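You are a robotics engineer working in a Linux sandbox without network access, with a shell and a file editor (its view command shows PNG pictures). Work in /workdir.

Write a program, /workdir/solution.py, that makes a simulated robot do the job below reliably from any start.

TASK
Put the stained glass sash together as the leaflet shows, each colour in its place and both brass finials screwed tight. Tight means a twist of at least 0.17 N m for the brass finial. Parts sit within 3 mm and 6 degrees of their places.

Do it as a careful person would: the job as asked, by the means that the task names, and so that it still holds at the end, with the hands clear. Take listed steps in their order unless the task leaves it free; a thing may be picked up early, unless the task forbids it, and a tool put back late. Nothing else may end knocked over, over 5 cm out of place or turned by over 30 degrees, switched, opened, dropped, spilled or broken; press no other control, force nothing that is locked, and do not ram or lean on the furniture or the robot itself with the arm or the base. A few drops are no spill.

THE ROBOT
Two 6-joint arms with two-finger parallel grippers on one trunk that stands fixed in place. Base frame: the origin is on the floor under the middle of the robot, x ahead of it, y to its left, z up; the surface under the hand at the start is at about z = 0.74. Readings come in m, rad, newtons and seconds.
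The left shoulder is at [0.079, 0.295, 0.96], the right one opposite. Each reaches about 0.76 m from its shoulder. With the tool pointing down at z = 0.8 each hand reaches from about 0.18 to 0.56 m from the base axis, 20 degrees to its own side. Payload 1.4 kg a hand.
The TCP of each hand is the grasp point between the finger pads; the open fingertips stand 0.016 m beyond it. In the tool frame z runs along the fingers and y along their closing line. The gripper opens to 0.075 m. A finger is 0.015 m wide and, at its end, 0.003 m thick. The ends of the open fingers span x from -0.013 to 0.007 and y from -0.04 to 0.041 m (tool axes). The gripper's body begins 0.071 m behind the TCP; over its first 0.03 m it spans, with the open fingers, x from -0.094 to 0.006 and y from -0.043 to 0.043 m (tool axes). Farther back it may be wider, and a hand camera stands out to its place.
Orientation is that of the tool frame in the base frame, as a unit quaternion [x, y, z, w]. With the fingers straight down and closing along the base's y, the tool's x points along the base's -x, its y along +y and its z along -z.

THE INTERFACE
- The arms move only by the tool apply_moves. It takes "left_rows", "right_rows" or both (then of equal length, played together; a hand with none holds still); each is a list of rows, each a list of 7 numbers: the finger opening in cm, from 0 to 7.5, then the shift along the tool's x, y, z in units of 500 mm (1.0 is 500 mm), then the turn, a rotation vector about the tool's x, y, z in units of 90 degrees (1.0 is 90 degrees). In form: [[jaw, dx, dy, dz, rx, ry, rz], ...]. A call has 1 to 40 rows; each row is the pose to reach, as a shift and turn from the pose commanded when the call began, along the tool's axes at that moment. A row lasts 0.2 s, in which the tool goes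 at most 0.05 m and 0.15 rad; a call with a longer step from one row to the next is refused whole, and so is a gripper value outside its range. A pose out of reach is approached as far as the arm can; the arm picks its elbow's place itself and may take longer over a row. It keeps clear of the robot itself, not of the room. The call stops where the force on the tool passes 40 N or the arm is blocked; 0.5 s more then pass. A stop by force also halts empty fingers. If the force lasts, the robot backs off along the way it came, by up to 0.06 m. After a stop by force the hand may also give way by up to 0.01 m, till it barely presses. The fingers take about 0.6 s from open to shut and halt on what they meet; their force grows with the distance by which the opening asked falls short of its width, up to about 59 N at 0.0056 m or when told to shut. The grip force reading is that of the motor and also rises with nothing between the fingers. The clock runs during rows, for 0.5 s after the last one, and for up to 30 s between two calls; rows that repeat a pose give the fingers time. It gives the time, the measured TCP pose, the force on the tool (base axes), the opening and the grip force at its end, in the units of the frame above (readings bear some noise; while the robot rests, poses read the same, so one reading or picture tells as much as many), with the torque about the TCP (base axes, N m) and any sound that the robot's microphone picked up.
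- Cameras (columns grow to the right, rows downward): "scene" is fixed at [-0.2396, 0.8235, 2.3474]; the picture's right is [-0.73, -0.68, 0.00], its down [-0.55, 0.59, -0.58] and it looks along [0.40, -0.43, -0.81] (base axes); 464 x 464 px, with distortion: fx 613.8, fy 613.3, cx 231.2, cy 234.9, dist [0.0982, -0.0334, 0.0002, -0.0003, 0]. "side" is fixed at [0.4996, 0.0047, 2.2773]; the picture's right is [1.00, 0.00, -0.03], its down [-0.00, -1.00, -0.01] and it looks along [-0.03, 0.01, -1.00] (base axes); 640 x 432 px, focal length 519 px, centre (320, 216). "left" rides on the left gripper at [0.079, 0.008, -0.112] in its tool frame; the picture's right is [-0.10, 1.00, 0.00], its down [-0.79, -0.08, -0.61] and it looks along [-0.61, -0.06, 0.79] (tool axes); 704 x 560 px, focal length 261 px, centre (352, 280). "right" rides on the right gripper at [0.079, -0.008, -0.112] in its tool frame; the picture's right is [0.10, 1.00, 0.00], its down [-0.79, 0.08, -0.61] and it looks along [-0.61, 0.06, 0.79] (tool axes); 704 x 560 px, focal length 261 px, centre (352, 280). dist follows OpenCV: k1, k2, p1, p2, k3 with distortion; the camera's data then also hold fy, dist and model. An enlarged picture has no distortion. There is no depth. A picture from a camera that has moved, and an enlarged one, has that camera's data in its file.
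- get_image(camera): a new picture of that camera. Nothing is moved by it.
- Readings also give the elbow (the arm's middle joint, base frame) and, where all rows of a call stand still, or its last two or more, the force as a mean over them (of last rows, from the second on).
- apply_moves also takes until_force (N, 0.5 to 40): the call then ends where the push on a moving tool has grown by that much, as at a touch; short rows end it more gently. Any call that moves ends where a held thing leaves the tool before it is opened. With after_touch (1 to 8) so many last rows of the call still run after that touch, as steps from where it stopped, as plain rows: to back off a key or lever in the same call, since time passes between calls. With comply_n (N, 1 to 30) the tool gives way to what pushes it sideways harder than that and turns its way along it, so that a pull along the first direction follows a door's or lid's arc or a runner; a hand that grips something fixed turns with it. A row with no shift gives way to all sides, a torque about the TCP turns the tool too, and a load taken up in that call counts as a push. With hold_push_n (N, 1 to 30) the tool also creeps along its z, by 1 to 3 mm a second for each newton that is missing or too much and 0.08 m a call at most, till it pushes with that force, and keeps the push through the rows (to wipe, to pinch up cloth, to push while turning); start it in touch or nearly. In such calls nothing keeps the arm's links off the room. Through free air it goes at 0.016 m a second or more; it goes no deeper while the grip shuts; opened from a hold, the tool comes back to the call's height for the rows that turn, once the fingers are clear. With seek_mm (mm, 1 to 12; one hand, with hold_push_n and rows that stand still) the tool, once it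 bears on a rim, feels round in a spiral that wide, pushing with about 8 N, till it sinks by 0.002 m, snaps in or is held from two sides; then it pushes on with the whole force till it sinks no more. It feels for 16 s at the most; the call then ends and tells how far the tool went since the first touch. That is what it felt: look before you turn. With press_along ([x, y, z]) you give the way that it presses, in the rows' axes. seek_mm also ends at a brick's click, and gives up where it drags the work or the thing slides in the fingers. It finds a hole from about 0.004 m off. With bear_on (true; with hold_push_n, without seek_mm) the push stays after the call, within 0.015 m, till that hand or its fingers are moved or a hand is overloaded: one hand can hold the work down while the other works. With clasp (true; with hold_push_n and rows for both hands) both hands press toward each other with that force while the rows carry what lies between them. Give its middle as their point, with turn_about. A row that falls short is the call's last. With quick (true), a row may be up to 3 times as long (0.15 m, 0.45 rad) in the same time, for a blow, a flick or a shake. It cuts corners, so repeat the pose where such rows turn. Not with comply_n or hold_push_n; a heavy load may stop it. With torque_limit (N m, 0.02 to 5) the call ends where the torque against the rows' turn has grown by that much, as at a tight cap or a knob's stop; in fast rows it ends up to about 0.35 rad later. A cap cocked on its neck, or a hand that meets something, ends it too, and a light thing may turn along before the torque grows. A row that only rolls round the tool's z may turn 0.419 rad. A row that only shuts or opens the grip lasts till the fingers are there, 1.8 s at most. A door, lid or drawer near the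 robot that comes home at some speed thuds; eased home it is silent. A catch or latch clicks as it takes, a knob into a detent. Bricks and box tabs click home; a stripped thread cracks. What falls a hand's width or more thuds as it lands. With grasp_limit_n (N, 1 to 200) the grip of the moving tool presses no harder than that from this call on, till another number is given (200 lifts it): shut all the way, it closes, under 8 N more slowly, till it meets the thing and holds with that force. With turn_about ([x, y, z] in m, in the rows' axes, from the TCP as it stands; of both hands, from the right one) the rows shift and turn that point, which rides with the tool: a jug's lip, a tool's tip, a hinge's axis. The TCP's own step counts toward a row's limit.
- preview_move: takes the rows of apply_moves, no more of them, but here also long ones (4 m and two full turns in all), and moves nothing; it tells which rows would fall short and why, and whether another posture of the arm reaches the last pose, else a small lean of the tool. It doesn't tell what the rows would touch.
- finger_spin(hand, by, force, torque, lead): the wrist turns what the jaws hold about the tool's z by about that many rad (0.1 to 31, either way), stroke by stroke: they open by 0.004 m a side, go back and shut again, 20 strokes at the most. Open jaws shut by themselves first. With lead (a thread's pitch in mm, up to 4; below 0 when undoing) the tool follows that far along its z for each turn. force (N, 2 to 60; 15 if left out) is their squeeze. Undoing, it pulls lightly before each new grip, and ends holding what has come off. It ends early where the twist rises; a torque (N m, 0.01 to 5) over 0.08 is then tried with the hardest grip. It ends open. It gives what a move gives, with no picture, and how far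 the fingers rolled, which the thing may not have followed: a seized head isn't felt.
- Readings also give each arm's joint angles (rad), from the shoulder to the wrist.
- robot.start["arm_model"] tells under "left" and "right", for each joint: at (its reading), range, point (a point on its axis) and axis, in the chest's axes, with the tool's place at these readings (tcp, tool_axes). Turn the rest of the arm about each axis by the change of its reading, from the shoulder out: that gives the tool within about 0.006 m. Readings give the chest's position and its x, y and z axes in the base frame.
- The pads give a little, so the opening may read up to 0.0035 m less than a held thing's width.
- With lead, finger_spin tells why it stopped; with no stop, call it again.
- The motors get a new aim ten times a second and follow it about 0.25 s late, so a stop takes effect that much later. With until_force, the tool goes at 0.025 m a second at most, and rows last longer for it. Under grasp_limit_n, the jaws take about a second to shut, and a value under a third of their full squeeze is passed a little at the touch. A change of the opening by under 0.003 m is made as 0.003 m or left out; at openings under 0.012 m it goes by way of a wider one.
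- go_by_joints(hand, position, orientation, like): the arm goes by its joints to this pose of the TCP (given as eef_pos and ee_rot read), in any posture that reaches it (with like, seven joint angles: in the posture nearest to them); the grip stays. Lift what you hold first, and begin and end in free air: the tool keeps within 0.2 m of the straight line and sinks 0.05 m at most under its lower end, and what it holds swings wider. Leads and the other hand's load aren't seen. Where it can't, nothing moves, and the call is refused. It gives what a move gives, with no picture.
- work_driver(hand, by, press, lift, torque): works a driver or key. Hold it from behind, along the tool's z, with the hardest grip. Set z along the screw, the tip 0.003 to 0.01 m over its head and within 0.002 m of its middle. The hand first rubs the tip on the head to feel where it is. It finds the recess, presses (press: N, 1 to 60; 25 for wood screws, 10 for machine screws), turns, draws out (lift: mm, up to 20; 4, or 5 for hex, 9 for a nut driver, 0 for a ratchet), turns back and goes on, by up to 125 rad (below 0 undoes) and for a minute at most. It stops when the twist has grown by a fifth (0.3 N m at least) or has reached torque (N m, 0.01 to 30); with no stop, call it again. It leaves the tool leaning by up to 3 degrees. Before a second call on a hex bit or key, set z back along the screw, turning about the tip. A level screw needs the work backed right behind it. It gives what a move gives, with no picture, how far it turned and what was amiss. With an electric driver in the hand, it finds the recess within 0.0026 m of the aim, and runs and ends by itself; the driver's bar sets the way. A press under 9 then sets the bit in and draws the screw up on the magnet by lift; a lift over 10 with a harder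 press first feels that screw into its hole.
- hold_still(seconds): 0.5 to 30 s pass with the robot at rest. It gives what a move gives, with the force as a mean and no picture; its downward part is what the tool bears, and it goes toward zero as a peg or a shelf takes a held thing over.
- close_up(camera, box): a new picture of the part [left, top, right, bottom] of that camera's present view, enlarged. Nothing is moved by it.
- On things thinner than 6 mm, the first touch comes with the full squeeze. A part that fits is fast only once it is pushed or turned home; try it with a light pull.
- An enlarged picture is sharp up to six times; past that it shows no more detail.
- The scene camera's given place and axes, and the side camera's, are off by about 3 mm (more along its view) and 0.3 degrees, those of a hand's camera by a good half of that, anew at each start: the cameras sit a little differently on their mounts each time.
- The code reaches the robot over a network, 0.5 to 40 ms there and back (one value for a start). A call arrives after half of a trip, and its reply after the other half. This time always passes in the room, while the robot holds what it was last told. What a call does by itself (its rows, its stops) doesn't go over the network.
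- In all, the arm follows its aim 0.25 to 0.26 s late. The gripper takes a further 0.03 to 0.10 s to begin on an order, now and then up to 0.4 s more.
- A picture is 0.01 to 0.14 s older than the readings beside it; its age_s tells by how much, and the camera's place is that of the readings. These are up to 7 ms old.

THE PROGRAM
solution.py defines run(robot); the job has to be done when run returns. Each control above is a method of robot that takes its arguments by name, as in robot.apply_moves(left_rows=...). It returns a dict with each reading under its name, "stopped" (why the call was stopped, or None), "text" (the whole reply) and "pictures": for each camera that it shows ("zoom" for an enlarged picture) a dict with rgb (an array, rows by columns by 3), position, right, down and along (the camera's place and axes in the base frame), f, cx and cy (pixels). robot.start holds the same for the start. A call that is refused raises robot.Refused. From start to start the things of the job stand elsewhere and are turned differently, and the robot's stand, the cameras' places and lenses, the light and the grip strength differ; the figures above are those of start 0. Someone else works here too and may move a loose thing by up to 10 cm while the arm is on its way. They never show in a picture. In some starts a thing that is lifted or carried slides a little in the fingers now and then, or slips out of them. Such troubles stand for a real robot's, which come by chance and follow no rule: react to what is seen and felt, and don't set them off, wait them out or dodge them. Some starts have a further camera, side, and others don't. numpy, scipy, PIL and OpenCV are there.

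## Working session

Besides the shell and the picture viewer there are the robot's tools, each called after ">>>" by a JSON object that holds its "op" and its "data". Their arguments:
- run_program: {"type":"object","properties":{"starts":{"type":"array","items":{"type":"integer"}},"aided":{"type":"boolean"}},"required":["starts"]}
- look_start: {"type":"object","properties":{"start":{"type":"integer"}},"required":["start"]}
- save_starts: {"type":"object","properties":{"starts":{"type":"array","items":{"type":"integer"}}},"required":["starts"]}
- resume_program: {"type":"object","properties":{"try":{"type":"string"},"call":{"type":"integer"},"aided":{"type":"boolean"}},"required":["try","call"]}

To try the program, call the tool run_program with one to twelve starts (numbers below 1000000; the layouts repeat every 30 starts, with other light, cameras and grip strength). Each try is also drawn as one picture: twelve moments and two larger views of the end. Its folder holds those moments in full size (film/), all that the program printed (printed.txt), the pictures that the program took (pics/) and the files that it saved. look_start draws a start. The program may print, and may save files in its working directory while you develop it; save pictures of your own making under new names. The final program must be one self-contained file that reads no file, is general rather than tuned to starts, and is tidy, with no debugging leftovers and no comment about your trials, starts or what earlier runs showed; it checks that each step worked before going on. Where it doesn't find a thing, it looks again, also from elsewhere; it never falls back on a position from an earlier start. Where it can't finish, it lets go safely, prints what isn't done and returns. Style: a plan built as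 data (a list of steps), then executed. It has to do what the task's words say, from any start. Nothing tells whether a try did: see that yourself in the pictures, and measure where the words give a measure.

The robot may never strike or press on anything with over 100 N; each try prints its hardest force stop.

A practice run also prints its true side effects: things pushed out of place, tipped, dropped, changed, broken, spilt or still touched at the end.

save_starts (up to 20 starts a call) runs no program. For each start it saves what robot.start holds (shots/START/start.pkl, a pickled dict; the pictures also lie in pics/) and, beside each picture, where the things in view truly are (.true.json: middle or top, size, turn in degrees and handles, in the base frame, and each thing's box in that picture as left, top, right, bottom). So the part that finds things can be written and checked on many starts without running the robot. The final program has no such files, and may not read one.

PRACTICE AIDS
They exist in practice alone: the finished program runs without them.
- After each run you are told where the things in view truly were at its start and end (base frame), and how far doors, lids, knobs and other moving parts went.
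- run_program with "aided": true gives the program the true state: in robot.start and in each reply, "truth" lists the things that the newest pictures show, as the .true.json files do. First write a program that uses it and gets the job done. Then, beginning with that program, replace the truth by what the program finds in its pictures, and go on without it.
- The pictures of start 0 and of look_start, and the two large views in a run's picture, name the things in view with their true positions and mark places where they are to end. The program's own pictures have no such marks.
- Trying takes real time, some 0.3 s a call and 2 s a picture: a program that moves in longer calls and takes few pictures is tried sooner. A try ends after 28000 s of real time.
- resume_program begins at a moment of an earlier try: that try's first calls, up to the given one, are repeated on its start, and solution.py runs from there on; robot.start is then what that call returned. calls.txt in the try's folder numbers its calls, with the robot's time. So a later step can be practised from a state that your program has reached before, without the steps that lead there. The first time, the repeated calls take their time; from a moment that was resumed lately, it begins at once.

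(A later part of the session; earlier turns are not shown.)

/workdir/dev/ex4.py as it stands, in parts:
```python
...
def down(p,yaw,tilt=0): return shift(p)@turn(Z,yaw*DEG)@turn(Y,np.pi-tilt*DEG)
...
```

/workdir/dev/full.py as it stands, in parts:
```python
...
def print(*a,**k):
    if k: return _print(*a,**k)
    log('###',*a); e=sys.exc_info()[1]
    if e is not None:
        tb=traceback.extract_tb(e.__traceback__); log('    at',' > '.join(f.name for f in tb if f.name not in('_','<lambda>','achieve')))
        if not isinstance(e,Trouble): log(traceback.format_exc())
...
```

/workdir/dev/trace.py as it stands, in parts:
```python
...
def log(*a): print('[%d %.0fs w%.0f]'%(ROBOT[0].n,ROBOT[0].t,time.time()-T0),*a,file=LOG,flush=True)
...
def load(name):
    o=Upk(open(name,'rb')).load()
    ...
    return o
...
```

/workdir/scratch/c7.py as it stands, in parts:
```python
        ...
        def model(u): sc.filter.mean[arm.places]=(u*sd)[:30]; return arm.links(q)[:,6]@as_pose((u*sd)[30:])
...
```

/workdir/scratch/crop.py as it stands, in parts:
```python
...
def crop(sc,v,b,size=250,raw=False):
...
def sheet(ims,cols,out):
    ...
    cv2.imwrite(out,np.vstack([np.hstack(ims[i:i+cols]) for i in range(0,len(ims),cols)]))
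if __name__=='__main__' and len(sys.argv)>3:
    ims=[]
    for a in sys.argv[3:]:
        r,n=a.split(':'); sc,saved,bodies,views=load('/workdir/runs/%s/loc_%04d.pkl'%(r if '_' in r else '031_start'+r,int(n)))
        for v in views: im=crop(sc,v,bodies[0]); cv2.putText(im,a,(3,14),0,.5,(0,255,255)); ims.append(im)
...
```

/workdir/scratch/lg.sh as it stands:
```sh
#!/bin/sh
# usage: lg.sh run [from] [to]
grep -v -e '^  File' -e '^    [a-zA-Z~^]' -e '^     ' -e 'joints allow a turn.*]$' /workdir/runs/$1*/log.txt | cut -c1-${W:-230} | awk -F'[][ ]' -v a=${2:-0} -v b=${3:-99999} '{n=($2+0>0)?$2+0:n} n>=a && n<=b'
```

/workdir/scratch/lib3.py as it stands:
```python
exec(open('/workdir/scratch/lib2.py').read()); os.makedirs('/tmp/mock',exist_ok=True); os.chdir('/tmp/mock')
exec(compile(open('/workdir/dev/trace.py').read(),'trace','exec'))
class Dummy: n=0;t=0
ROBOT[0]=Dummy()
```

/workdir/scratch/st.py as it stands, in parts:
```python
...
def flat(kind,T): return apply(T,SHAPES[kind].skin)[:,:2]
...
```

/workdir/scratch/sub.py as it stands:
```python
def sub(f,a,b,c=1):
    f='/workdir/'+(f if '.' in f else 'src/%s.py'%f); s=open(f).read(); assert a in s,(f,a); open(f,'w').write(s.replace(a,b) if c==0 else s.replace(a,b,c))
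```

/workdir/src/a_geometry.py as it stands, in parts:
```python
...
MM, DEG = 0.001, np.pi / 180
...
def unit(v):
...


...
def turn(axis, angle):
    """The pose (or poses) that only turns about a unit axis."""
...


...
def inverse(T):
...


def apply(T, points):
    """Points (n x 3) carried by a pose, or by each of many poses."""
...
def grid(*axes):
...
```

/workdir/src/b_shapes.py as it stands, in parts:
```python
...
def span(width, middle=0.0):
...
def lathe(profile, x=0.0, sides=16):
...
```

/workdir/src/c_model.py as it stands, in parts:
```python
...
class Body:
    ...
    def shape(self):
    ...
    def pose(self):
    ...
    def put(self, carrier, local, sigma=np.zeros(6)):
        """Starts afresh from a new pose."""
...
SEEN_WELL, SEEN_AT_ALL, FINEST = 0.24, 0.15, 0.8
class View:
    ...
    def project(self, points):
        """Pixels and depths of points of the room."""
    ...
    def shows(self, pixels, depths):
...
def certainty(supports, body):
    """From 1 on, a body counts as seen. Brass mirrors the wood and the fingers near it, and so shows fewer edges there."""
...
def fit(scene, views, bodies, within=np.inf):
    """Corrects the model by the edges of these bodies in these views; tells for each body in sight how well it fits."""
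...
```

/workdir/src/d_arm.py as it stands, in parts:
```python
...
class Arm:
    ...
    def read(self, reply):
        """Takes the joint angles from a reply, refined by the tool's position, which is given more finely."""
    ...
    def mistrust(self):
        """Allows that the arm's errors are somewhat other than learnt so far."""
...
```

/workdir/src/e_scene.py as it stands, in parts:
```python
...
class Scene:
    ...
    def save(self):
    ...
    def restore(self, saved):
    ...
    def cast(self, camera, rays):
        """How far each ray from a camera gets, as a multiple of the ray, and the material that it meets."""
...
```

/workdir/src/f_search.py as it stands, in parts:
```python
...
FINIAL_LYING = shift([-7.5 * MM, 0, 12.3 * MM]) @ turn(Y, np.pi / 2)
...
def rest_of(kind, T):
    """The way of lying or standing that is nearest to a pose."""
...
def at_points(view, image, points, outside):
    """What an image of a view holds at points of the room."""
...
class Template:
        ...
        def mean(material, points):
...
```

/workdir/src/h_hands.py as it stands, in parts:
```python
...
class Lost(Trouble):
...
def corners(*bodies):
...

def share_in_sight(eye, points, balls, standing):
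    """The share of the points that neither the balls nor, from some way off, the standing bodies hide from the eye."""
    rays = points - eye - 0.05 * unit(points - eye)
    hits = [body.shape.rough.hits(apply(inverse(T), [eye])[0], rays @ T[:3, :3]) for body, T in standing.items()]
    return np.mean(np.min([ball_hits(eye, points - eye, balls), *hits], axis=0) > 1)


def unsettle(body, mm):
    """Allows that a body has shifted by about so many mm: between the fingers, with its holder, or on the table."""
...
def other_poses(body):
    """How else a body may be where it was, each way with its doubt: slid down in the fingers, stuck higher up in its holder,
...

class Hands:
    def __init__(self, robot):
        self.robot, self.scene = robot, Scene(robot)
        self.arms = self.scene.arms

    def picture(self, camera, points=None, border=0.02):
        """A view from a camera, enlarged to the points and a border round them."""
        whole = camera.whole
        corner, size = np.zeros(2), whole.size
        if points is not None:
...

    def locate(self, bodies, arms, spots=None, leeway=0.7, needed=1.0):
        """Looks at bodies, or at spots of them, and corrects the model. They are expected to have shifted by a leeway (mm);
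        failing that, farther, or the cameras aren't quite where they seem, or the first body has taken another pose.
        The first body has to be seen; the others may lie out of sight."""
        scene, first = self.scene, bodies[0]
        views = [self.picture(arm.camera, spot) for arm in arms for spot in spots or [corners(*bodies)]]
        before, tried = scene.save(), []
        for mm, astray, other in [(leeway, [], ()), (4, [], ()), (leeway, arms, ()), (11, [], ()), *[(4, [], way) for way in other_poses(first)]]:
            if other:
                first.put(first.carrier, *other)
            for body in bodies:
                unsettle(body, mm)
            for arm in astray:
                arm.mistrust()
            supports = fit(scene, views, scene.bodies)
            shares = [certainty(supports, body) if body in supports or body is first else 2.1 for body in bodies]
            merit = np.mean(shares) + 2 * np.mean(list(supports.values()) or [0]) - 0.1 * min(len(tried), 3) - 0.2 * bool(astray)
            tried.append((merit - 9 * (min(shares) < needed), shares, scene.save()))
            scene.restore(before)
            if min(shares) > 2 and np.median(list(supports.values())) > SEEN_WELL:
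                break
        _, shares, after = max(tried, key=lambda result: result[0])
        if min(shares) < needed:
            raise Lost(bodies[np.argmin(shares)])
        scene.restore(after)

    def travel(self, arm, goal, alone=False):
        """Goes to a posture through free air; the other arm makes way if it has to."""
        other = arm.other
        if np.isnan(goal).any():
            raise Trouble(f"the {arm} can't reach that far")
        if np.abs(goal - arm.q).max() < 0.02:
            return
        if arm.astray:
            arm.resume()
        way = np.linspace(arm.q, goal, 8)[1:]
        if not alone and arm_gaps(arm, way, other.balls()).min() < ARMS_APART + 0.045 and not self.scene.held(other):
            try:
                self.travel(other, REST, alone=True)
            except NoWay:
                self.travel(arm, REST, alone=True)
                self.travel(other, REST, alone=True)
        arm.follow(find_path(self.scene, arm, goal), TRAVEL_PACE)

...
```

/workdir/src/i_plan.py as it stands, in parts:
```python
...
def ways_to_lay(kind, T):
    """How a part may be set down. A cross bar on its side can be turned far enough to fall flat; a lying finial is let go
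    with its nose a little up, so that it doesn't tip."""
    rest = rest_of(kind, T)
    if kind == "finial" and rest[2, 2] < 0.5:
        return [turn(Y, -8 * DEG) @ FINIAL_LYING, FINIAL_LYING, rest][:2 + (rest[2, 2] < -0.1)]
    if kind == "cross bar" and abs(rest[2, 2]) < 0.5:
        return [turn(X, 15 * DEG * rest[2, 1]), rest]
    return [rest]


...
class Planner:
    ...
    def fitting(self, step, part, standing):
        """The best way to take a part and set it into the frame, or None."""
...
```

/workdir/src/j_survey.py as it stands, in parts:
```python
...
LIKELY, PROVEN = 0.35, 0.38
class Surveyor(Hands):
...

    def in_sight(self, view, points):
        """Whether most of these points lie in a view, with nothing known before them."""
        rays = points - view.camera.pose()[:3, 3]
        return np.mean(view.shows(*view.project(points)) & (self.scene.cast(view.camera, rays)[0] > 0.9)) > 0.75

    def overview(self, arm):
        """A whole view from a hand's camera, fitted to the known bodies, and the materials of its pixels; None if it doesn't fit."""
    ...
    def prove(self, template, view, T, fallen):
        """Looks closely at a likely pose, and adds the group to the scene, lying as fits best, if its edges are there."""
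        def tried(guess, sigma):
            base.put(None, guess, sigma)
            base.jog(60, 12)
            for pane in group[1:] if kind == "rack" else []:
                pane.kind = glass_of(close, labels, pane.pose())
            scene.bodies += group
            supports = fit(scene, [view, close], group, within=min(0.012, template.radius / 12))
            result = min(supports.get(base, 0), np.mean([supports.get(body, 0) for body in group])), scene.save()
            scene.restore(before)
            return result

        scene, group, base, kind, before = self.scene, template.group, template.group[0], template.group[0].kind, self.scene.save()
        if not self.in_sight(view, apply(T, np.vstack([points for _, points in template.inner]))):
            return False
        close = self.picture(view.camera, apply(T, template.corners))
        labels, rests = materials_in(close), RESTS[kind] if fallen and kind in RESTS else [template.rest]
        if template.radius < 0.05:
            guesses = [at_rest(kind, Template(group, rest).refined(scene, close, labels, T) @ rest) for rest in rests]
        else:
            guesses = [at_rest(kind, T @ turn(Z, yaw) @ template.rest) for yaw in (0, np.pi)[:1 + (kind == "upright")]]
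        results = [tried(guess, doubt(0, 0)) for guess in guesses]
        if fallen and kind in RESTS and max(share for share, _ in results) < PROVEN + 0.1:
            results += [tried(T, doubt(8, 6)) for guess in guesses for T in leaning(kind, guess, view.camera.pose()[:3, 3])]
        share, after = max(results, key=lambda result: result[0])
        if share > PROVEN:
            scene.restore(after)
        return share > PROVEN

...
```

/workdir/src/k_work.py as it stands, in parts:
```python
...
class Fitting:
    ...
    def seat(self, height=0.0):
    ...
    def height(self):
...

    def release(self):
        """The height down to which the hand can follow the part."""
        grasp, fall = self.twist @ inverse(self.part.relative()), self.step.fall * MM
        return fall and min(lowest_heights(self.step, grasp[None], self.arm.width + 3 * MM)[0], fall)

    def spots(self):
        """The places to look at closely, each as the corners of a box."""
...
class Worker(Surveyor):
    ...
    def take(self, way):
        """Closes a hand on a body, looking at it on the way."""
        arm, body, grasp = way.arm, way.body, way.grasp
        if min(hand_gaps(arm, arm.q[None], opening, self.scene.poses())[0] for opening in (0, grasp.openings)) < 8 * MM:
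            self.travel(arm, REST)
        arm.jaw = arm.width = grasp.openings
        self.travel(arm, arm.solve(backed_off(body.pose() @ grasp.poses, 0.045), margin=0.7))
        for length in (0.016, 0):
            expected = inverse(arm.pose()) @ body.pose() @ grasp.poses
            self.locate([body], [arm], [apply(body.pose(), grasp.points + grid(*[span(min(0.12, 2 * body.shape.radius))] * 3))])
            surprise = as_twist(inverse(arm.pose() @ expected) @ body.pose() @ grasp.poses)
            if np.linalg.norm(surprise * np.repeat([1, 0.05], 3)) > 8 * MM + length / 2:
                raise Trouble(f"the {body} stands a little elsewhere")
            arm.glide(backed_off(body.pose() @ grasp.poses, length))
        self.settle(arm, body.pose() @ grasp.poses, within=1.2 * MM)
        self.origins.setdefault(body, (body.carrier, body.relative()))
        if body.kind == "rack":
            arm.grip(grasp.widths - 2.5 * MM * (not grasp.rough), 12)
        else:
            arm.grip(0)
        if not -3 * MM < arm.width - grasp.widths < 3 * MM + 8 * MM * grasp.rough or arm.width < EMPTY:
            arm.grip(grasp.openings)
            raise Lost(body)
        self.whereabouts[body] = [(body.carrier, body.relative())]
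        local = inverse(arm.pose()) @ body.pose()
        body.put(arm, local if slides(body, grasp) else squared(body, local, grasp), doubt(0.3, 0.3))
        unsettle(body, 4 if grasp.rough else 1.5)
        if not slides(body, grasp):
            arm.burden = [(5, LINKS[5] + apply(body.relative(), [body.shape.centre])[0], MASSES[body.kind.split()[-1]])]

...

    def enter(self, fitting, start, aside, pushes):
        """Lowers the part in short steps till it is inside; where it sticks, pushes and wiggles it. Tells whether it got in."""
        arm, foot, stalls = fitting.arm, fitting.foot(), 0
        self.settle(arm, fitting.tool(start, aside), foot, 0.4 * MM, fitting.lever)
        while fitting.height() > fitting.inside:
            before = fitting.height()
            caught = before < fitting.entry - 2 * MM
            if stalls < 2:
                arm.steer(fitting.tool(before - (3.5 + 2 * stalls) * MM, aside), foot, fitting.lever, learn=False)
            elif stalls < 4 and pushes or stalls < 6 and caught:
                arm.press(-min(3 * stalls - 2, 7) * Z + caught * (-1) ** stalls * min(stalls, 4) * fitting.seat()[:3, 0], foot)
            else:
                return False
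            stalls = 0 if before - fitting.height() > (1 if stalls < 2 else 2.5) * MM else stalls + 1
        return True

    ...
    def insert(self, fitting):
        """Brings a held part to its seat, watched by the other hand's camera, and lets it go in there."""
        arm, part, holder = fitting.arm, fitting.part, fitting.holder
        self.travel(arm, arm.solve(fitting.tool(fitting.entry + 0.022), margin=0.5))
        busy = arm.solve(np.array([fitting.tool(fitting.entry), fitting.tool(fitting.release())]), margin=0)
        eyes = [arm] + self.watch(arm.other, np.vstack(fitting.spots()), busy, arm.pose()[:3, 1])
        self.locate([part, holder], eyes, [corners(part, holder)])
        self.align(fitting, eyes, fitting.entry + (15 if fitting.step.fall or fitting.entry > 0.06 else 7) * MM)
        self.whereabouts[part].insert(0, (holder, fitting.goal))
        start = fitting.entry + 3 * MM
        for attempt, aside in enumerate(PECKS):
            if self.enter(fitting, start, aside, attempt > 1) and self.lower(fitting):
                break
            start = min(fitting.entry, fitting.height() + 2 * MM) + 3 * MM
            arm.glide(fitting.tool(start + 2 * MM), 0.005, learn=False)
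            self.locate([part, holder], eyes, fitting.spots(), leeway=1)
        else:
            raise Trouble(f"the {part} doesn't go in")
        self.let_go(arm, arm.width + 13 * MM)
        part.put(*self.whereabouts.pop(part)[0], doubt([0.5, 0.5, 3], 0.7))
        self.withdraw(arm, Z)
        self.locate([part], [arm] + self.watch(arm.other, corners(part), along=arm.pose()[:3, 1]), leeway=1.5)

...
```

View /tmp/m.png

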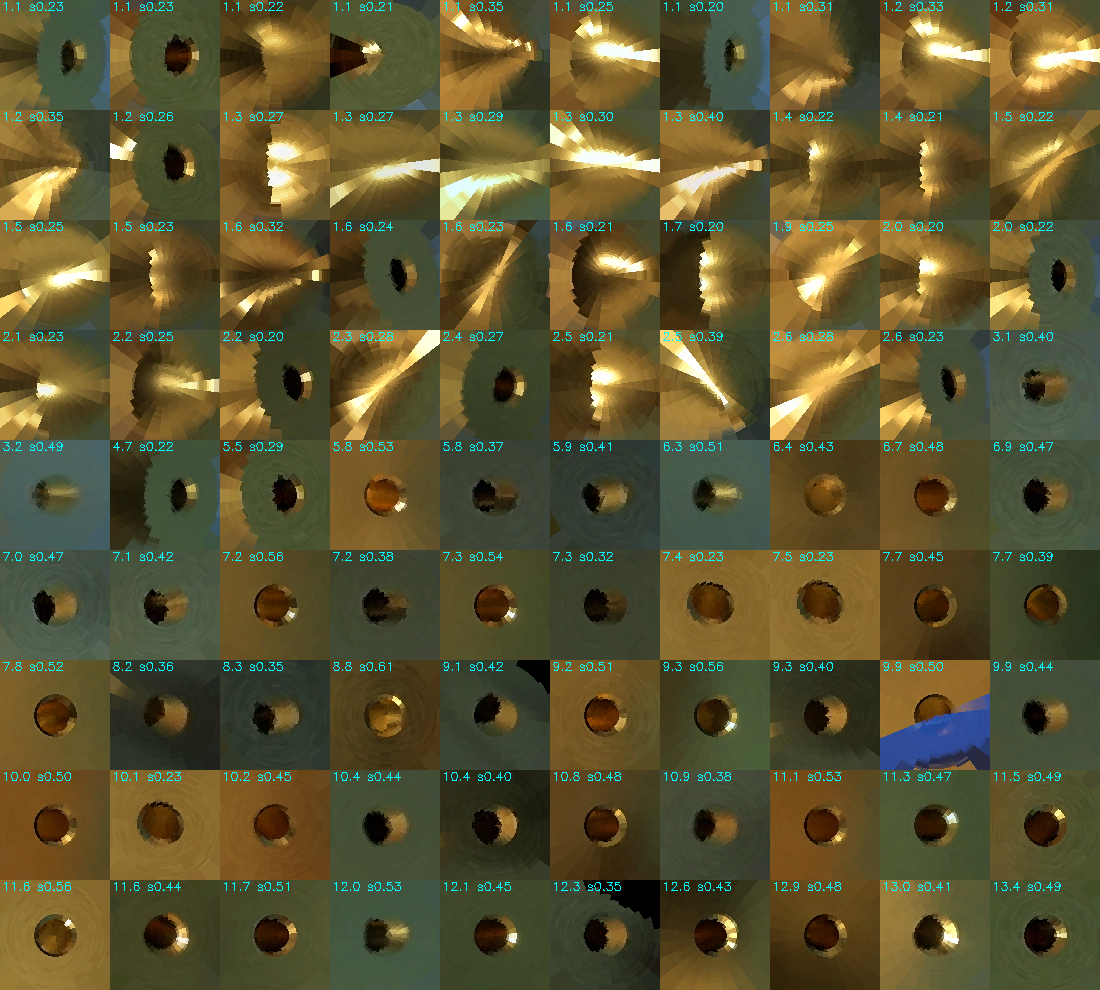

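```bash
cd /workdir
cat > /tmp/e3.py <<'E'
exec(open('/workdir/scratch/sub.py').read())
sub('i_plan','''    """How a part may be set down. A cross bar on its side can be turned far enough to fall flat; a lying finial is let go
    with its nose a little up, so that it doesn't tip."""
    rest = rest_of(kind, T)
    if kind == "finial" and rest[2, 2] < 0.5:
        return [turn(Y, -8 * DEG) @ FINIAL_LYING, FINIAL_LYING, rest][:2 + (rest[2, 2] < -0.1)]
''','''    """The rests in which a part may be set down, the better first. A cross bar on its side can be turned far enough to fall flat."""
    rest = rest_of(kind, T)
    if kind == "finial" and rest[2, 2] < -0.1:
        return [FINIAL_LYING, rest]
''')
sub('h_hands','''class Hands:
''','''def bore_evidence(scene, view, finial):
    """End on, a finial's outline is the same either way round. Where its base should show: from -1 to 1, whether the bore does."""
    T, eye = finial.pose(), view.camera.pose()[:3, 3]
    rings = apply(T, lathe([(r, 0) for r in (2.5, 3.5, 5, 7)], sides=24) * MM)
    if unit(T[:3, 3] - eye) @ T[:3, 2] < 0.5 or not in_sight(scene, view, rings):
        return 0.0
    bore, chamfer, base, beyond = np.log(at_points(view, view.rgb[..., 0], rings, 0) + 15.0).reshape(4, -1)
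    step = np.median(np.maximum(np.abs(bore - base), np.abs(chamfer - base)))
    return np.clip(step / (np.median(np.abs(beyond - base)) + 0.03) / 2 - 2, -1, 1)


class Hands:
''')
sub('j_survey','''    def in_sight(self, view, points):
        """Whether most of these points lie in a view, with nothing known before them."""
        rays = points - view.camera.pose()[:3, 3]
        return np.mean(view.shows(*view.project(points)) & (self.scene.cast(view.camera, rays)[0] > 0.9)) > 0.75

''','')
sub('j_survey','self.in_sight(view,','in_sight(scene, view,')
sub('h_hands','''def share_in_sight(''','''def in_sight(scene, view, points):
    """Whether most of these points lie in a view, with nothing known before them."""
    rays = points - view.camera.pose()[:3, 3]
    return np.mean(view.shows(*view.project(points)) & (scene.cast(view.camera, rays)[0] > 0.9)) > 0.75


def share_in_sight(''')
s=open('/workdir/src/h_hands.py').read(); a=s.index('    def locate('); b=s.index('    def travel(')
s=s[:a]+'''    def locate(self, bodies, arms, spots=None, leeway=0.7, needed=1.0, hidden=False):
        """Looks at bodies, or at spots of them, and corrects the model. They are expected to have shifted by a leeway (mm);
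        failing that, farther, or the cameras aren't quite where they seem, or the first body has taken another pose.
        That one has to be seen, unless it may be hidden; the others may always lie out of sight."""
        scene, first = self.scene, bodies[0]
        views = [self.picture(arm.camera, spot) for arm in arms for spot in spots or [corners(*bodies)]]
        before, tried, ambiguous = scene.save(), [], first.kind == "finial" and not first.carrier
        for mm, astray, other in [(leeway, [], ()), (4, [], ()), (leeway, arms, ()), (11, [], ()), *[(4, [], way) for way in other_poses(first)]]:
            if other:
                first.put(first.carrier, *other)
            for body in bodies:
                unsettle(body, mm)
            for arm in astray:
                arm.mistrust()
            supports = fit(scene, views, scene.bodies)
            shares = [certainty(supports, body) if body in supports or body is first and (tried or not hidden) else 2.1 for body in bodies]
            merit = np.mean(shares) + 2 * np.mean(list(supports.values()) or [0]) - 0.1 * min(len(tried), 3) - 0.2 * bool(astray)
            if ambiguous:
                merit += 1.5 * sum(bore_evidence(scene, view, first) for view in views)
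            tried.append((merit - 9 * (min(shares) < needed), shares, scene.save()))
            scene.restore(before)
            if min(shares) > 2 and np.median(list(supports.values()) or [1]) > SEEN_WELL and not ambiguous:
                break
        _, shares, after = max(tried, key=lambda result: result[0])
        if min(shares) < needed:
            raise Lost(bodies[np.argmin(shares)])
        scene.restore(after)

'''+s[b:]
open('/workdir/src/h_hands.py','w').write(s)
sub('j_survey','''            scene.restore(after)
        return share > PROVEN''','''            scene.restore(after)
        if share > PROVEN and kind == "finial":
            with contextlib.suppress(Lost):
                self.locate([base], [view.camera.carrier])
        return share > PROVEN''')
sub('k_work','''            self.locate([body], [arm], [apply(body.pose(), grasp.points + grid(*[span(min(0.12, 2 * body.shape.radius))] * 3))])
''','''            spot = apply(body.pose(), grasp.points + grid(*[span(min(0.12, 2 * body.shape.radius))] * 3))
            self.locate([body], [arm], [spot], hidden=not length)
''')
E
python /tmp/e3.py; W=220 sh scratch/lg.sh 030_start169 | grep -B22 -A8 -m1 '###' | cut -c1-330; ls runs/030_start169/loc*
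```

```text
[311 507s w1054]   settle 0 [0.9  0.   0.38] -> [0.9  0.   0.38] [-0.13  0.04  0.  ]
[312 508s w1055]   width 18.9 force 52
[315 512s w1068]   look r cross bar 0.42/0.42/0.42/0.42/0.27/0.14/0.15 d[ 0.4  0.1 -0.5 -0.1 -0.3  0.3]; frame 0.66/0.66/0.66/0.66/0.66/0.65/0.62 d[-0.3 -0.2  0.  -0.   0.  -0.1]
[319 522s w1077]   settle 4 [-0.05 -1.45 -6.16] -> [0.44 0.44 2.61] [ 0.37 -0.07  0.17]
[320 522s w1091]   look r cross bar 0.43/0.43/0.43/0.43/0.43/0.11/0.15 d[-0.3 -0.1  0.3 -0.2  0.1 -0.1]; frame 0.62/0.62/0.63/0.63/0.62/0.62/0.59 d[ 0. -0.  0. -0. -0. -0.]
[321 530s w1097]   settle 1 [ -0.01   0.42 -10.28] -> [0.36 0.66 0.87] [ 0.18 -0.24  0.05]
[327 535s w1104]   enter True (-0.6 0.5 78.4) (-0.6 0.5 78.4) (-0.6 0.5 78.4) (-0.6 0.5 78.4) (0.9 0.3 76.8) (-0.1 -0.1 74.2) (0.1 -0.4 72.5) (1.2 0.7 69.1) (0.7 -0.6 68.9) (0.1 0.1 64.5) [ 0.2 -0.1  0.2]
[329 539s w1109]   lower True G(0.8 0.9 22.9) G(-1.3 0.5 15.7) [ 0.3  0.4 -0.2]
[335 551s w1133]   look rl cross bar 0.37/0.37/0.37/0.37 d[-0.3 -0.4  0.3 -0.  -0.1  0.3]
[335 551s w1133] TASK 9 set in the cross bar at 87.4 mm
[335 551s w1133] take cross bar left hand grasp [ -4.   0.  23.   0. 160.   0.]  at [25.1 -1.9 74.7]
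[338 565s w1146]   look l cross bar 0.63 d[-0.3  0.2  0.  -0.  -0.  -0.1]
[340 567s w1148]   look l cross bar 0.62 d[-0.  0.  0. -0.  0. -0.]
[343 570s w1150]   settle 2 [ 0.58 -1.72  0.67] -> [-0.23  0.28  0.33] [ 0.05  0.11 -0.33]
[344 571s w1151]   width 18.7 force 51
[349 581s w1172]   look lr cross bar 0.52 d[-0.1 -0.1  0.3  0.  -0.1 -0.2]; frame 0.64 d[ 0.1  0.4 -0.   0.   0.   0. ]
[352 586s w1177]   settle 3 [ 0.37  1.11 -6.3 ] -> [-0.42  0.09 -0.34] [-0.41  0.08 -0.37]
[354 586s w1182]   look lr cross bar 0.50 d[-0.1 -0.   0.1 -0.   0.1  0. ]; frame 0.57 d[ 0.  -0.1  0.  -0.  -0.   0. ]
[358 592s w1188]   settle 4 [ -0.93  -0.6  -12.21] -> [ 0.61 -0.04  0.04] [0.2  0.   0.16]
[368 601s w1205]   enter True (-0.0 -0.4 81.0) (-0.6 1.2 79.1) (0.2 0.6 79.3) (0.1 0.6 79.3) (-0.5 -0.2 76.1) (-1.5 -1.0 75.5) (-2.7 -0.9 73.8) (-2.6 -0.7 73.8) (-2.9 -1.0 72.2) (-2.8 -0.7 72.2) (-2.3 -1.4 72.0) P(-0.1 -
[369 604s w1210]   lower True G(-1.4 0.9 26.8) [0.3 0.5 0.1]
[375 609s w1229]   LOST lr cross bar 0.13/0.14/0.12/0.15 d[0. 0. 0. 0. 0. 0.]
[375 609s w1229] ### Couldn't set in the cross bar at 87.4 mm yet: the cross bar isn't where it was.
[375 609s w1229]     at install > transfer > insert > locate
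[378 616s w1240]   look lr frame 0.60 d[ 0.6 -0.   0.  -0.  -0.   0.1]
[381 619s w1252]   LOST lr cross bar 0.03/0.03/0.04/0.06 d[0. 0. 0. 0. 0. 0.]
[383 627s w1260]  overview left hand 0.57 ['cross bar']
[384 627s w1268]   prove cross bar False [40.  8.] 9 9 11 17 7 8 12 19 29 12 14 21
[385 627s w1279]   prove cross bar False [41.  6.] 12 17 9 7 14 15 11 11 11 15 15 15
[386 627s w1289]   prove cross bar False [40.  8.] 11 16 10 22 9 4 9 19 23 13 12 25
[388 641s w1297]  overview right hand 0.49 ['cross bar']
runs/030_start169/loc_0375.pkl
runs/030_start169/loc_0381.pkl
```

```bash
cd /workdir; cat > /tmp/e4.py <<'E'
exec(open('/workdir/scratch/sub.py').read())
sub('k_work','''    def release(self):''','''    def slant(self):
        return np.arccos(min(1, (inverse(self.seat()) @ self.part.pose() @ inverse(self.twist))[2, 2]))

    def release(self):''')
sub('k_work','''    def enter(self, fitting, start, aside, pushes):''','''    def is_square(self, fitting, eyes):
        """Looks whether the part has stayed upright; one that rests on a rim with one end turns in the fingers instead."""
        with contextlib.suppress(Lost):
            self.locate([fitting.part, fitting.holder], eyes, fitting.spots(), leeway=1)
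        return fitting.slant() < 4 * DEG

    def enter(self, fitting, eyes, start, aside, pushes):''')
sub('k_work','''            elif stalls < 4 and pushes or stalls < 6 and caught:''','''            elif (stalls < 4 and pushes or stalls < 6 and caught) and (stalls > 2 or self.is_square(fitting, eyes)):''')
sub('k_work','''            stalls = 0 if before - fitting.height() > (1 if stalls < 2 else 2.5) * MM else stalls + 1
        return True''','''            stalls = 0 if before - fitting.height() > (1 if stalls < 2 else 2.5) * MM else stalls + 1
        return self.is_square(fitting, eyes)''')
sub('k_work','self.enter(fitting, start, aside, attempt > 1)','self.enter(fitting, eyes, start, aside, attempt > 1)')
sub('k_work','start = min(fitting.entry, fitting.height() + 2 * MM) + 3 * MM','start = min(fitting.entry, fitting.height() + fitting.length * fitting.slant() + 2 * MM) + 3 * MM')
E
python /tmp/e4.py; cat > scratch/reloc.py <<'E'
# reloc.py run:call ... : repeats a saved look with the present locate()
exec(open('/workdir/scratch/crop.py').read().split("if __name__")[0])
ims=[]
for a in sys.argv[1:]:
    r,n=a.split(':'); sc,saved,bodies,views=load('/workdir/runs/%s/loc_%04d.pkl'%(r if '_' in r else '031_start'+r,int(n))); sc.restore(saved)
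    H=Hands.__new__(Hands); H.scene=sc; H.arms=sc.arms; it=iter(views); H.picture=lambda *a,**k: next(it); eyes=[v.camera.carrier for v in views]
    dump=lambda *a: None; t=time.process_time()
    try: H.locate(bodies,eyes,[None],leeway=1.5)
    except Lost: pass
    print(a,'%.1fs'%(time.process_time()-t),bodies[0].pose()[:3,2])
    for v in views: im=crop(sc,v,bodies[0]); cv2.putText(im,a,(3,14),0,.5,(0,255,255)); ims.append(im)
sheet(ims,5,'/tmp/m.png')
E
OMP_NUM_THREADS=1 python scratch/reloc.py 030_start169:375 030_start169:381 197:108 190:56 207:132 207:69 183:46 197:44 197:94 191:103 191:105 183:81 135:144 | cut -c1-220
```

```text
[0 0s w6]   look lr cross bar 0.10/0.14/0.10/0.14/0.12/0.49 d[  5.5  -1.3  14.5  -0.8 -21.7   0.5]
030_start169:375 6.2s [-0.05  0.37  0.93]
[0 0s w14]   look lr cross bar 0.03/0.04/0.04/0.05/0.17/0.49 d[  5.5  -1.4  14.5  -0.9 -21.6   0.8]
030_start169:381 7.4s [-0.06  0.36  0.93]
[0 0s w14]   look l finial 0.25/0.23/0.26/0.04/0.39/0.12/0.20 d[ 0.  -0.2  0.2  1.1 -0.   0. ]
197:108 0.6s [-0.95 -0.32  0.  ]
[0 0s w17]   look r finial 0.23/0.24/0.07/0.12/0.34/0.14/0.06 d[  -0.    -0.8   14.9 -179.8   -0.    -0. ]
190:56 2.5s [ 0.7   0.71 -0.  ]
[0 0s w19]   look r finial 0.27/0.27/0.27/0.06/0.39/0.12/0.08 d[-0.   1.1  1.3 -0.   0.  -0. ]
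207:132 2.4s [-0.69 -0.72 -0.  ]
[0 0s w22]   look r finial 0.55/0.56/0.56/0.56/0.46/0.11/0.10 d[ 0.  -0.4 -2.5  0.1 -0.   0. ]
207:69 2.4s [ 0.91 -0.42  0.  ]
[0 0s w24]   look r finial 0.22/0.22/0.22/0.07/0.32/0.09/0.08 d[ -0.    0.4  14.3 179.1   0.    0. ]
183:46 2.0s [ 0.67  0.74 -0.  ]
[0 0s w26]   look r finial 0.36/0.37/0.35/0.14/0.40/0.12/0.19 d[-0.  -1.3 -0.3 -0.  -0.  -0. ]
197:44 1.7s [-0.65 -0.76  0.  ]
[0 0s w28]   look l finial 0.31/0.31/0.31/0.31/0.36/0.10/0.22 d[-0.  -0.2  0.1 -0.4 -0.   0. ]
197:94 2.0s [-0.67  0.74  0.  ]
[0 0s w30]   look l finial 0.40/0.40/0.39/0.39/0.34/0.09/0.31 d[-0.   0.4  0.1 -0.  -0.  -0. ]
191:103 2.5s [-0.86  0.51  0.  ]
[0 0s w32]   look l finial 0.39/0.38/0.39/0.39/0.41/0.11/0.26 d[-0.   0.   0.  -0.3 -0.  -0. ]
191:105 2.2s [-0.86  0.51  0.  ]
[0 0s w33]   look r finial 0.30/0.30/0.30/0.30/0.34/0.03/0.17 d[-0.   0.5 -0.5  0.5 -0.   0. ]
183:81 1.1s [ 0.75 -0.66  0.  ]
[0 0s w35]   look l finial 0.50/0.50/0.49/0.49/0.06/0.17/0.15 d[-0.2 -0.1  0.4 -0.2 -0.  -0.1]
135:144 1.3s [-0.5  -0.77 -0.39]
```

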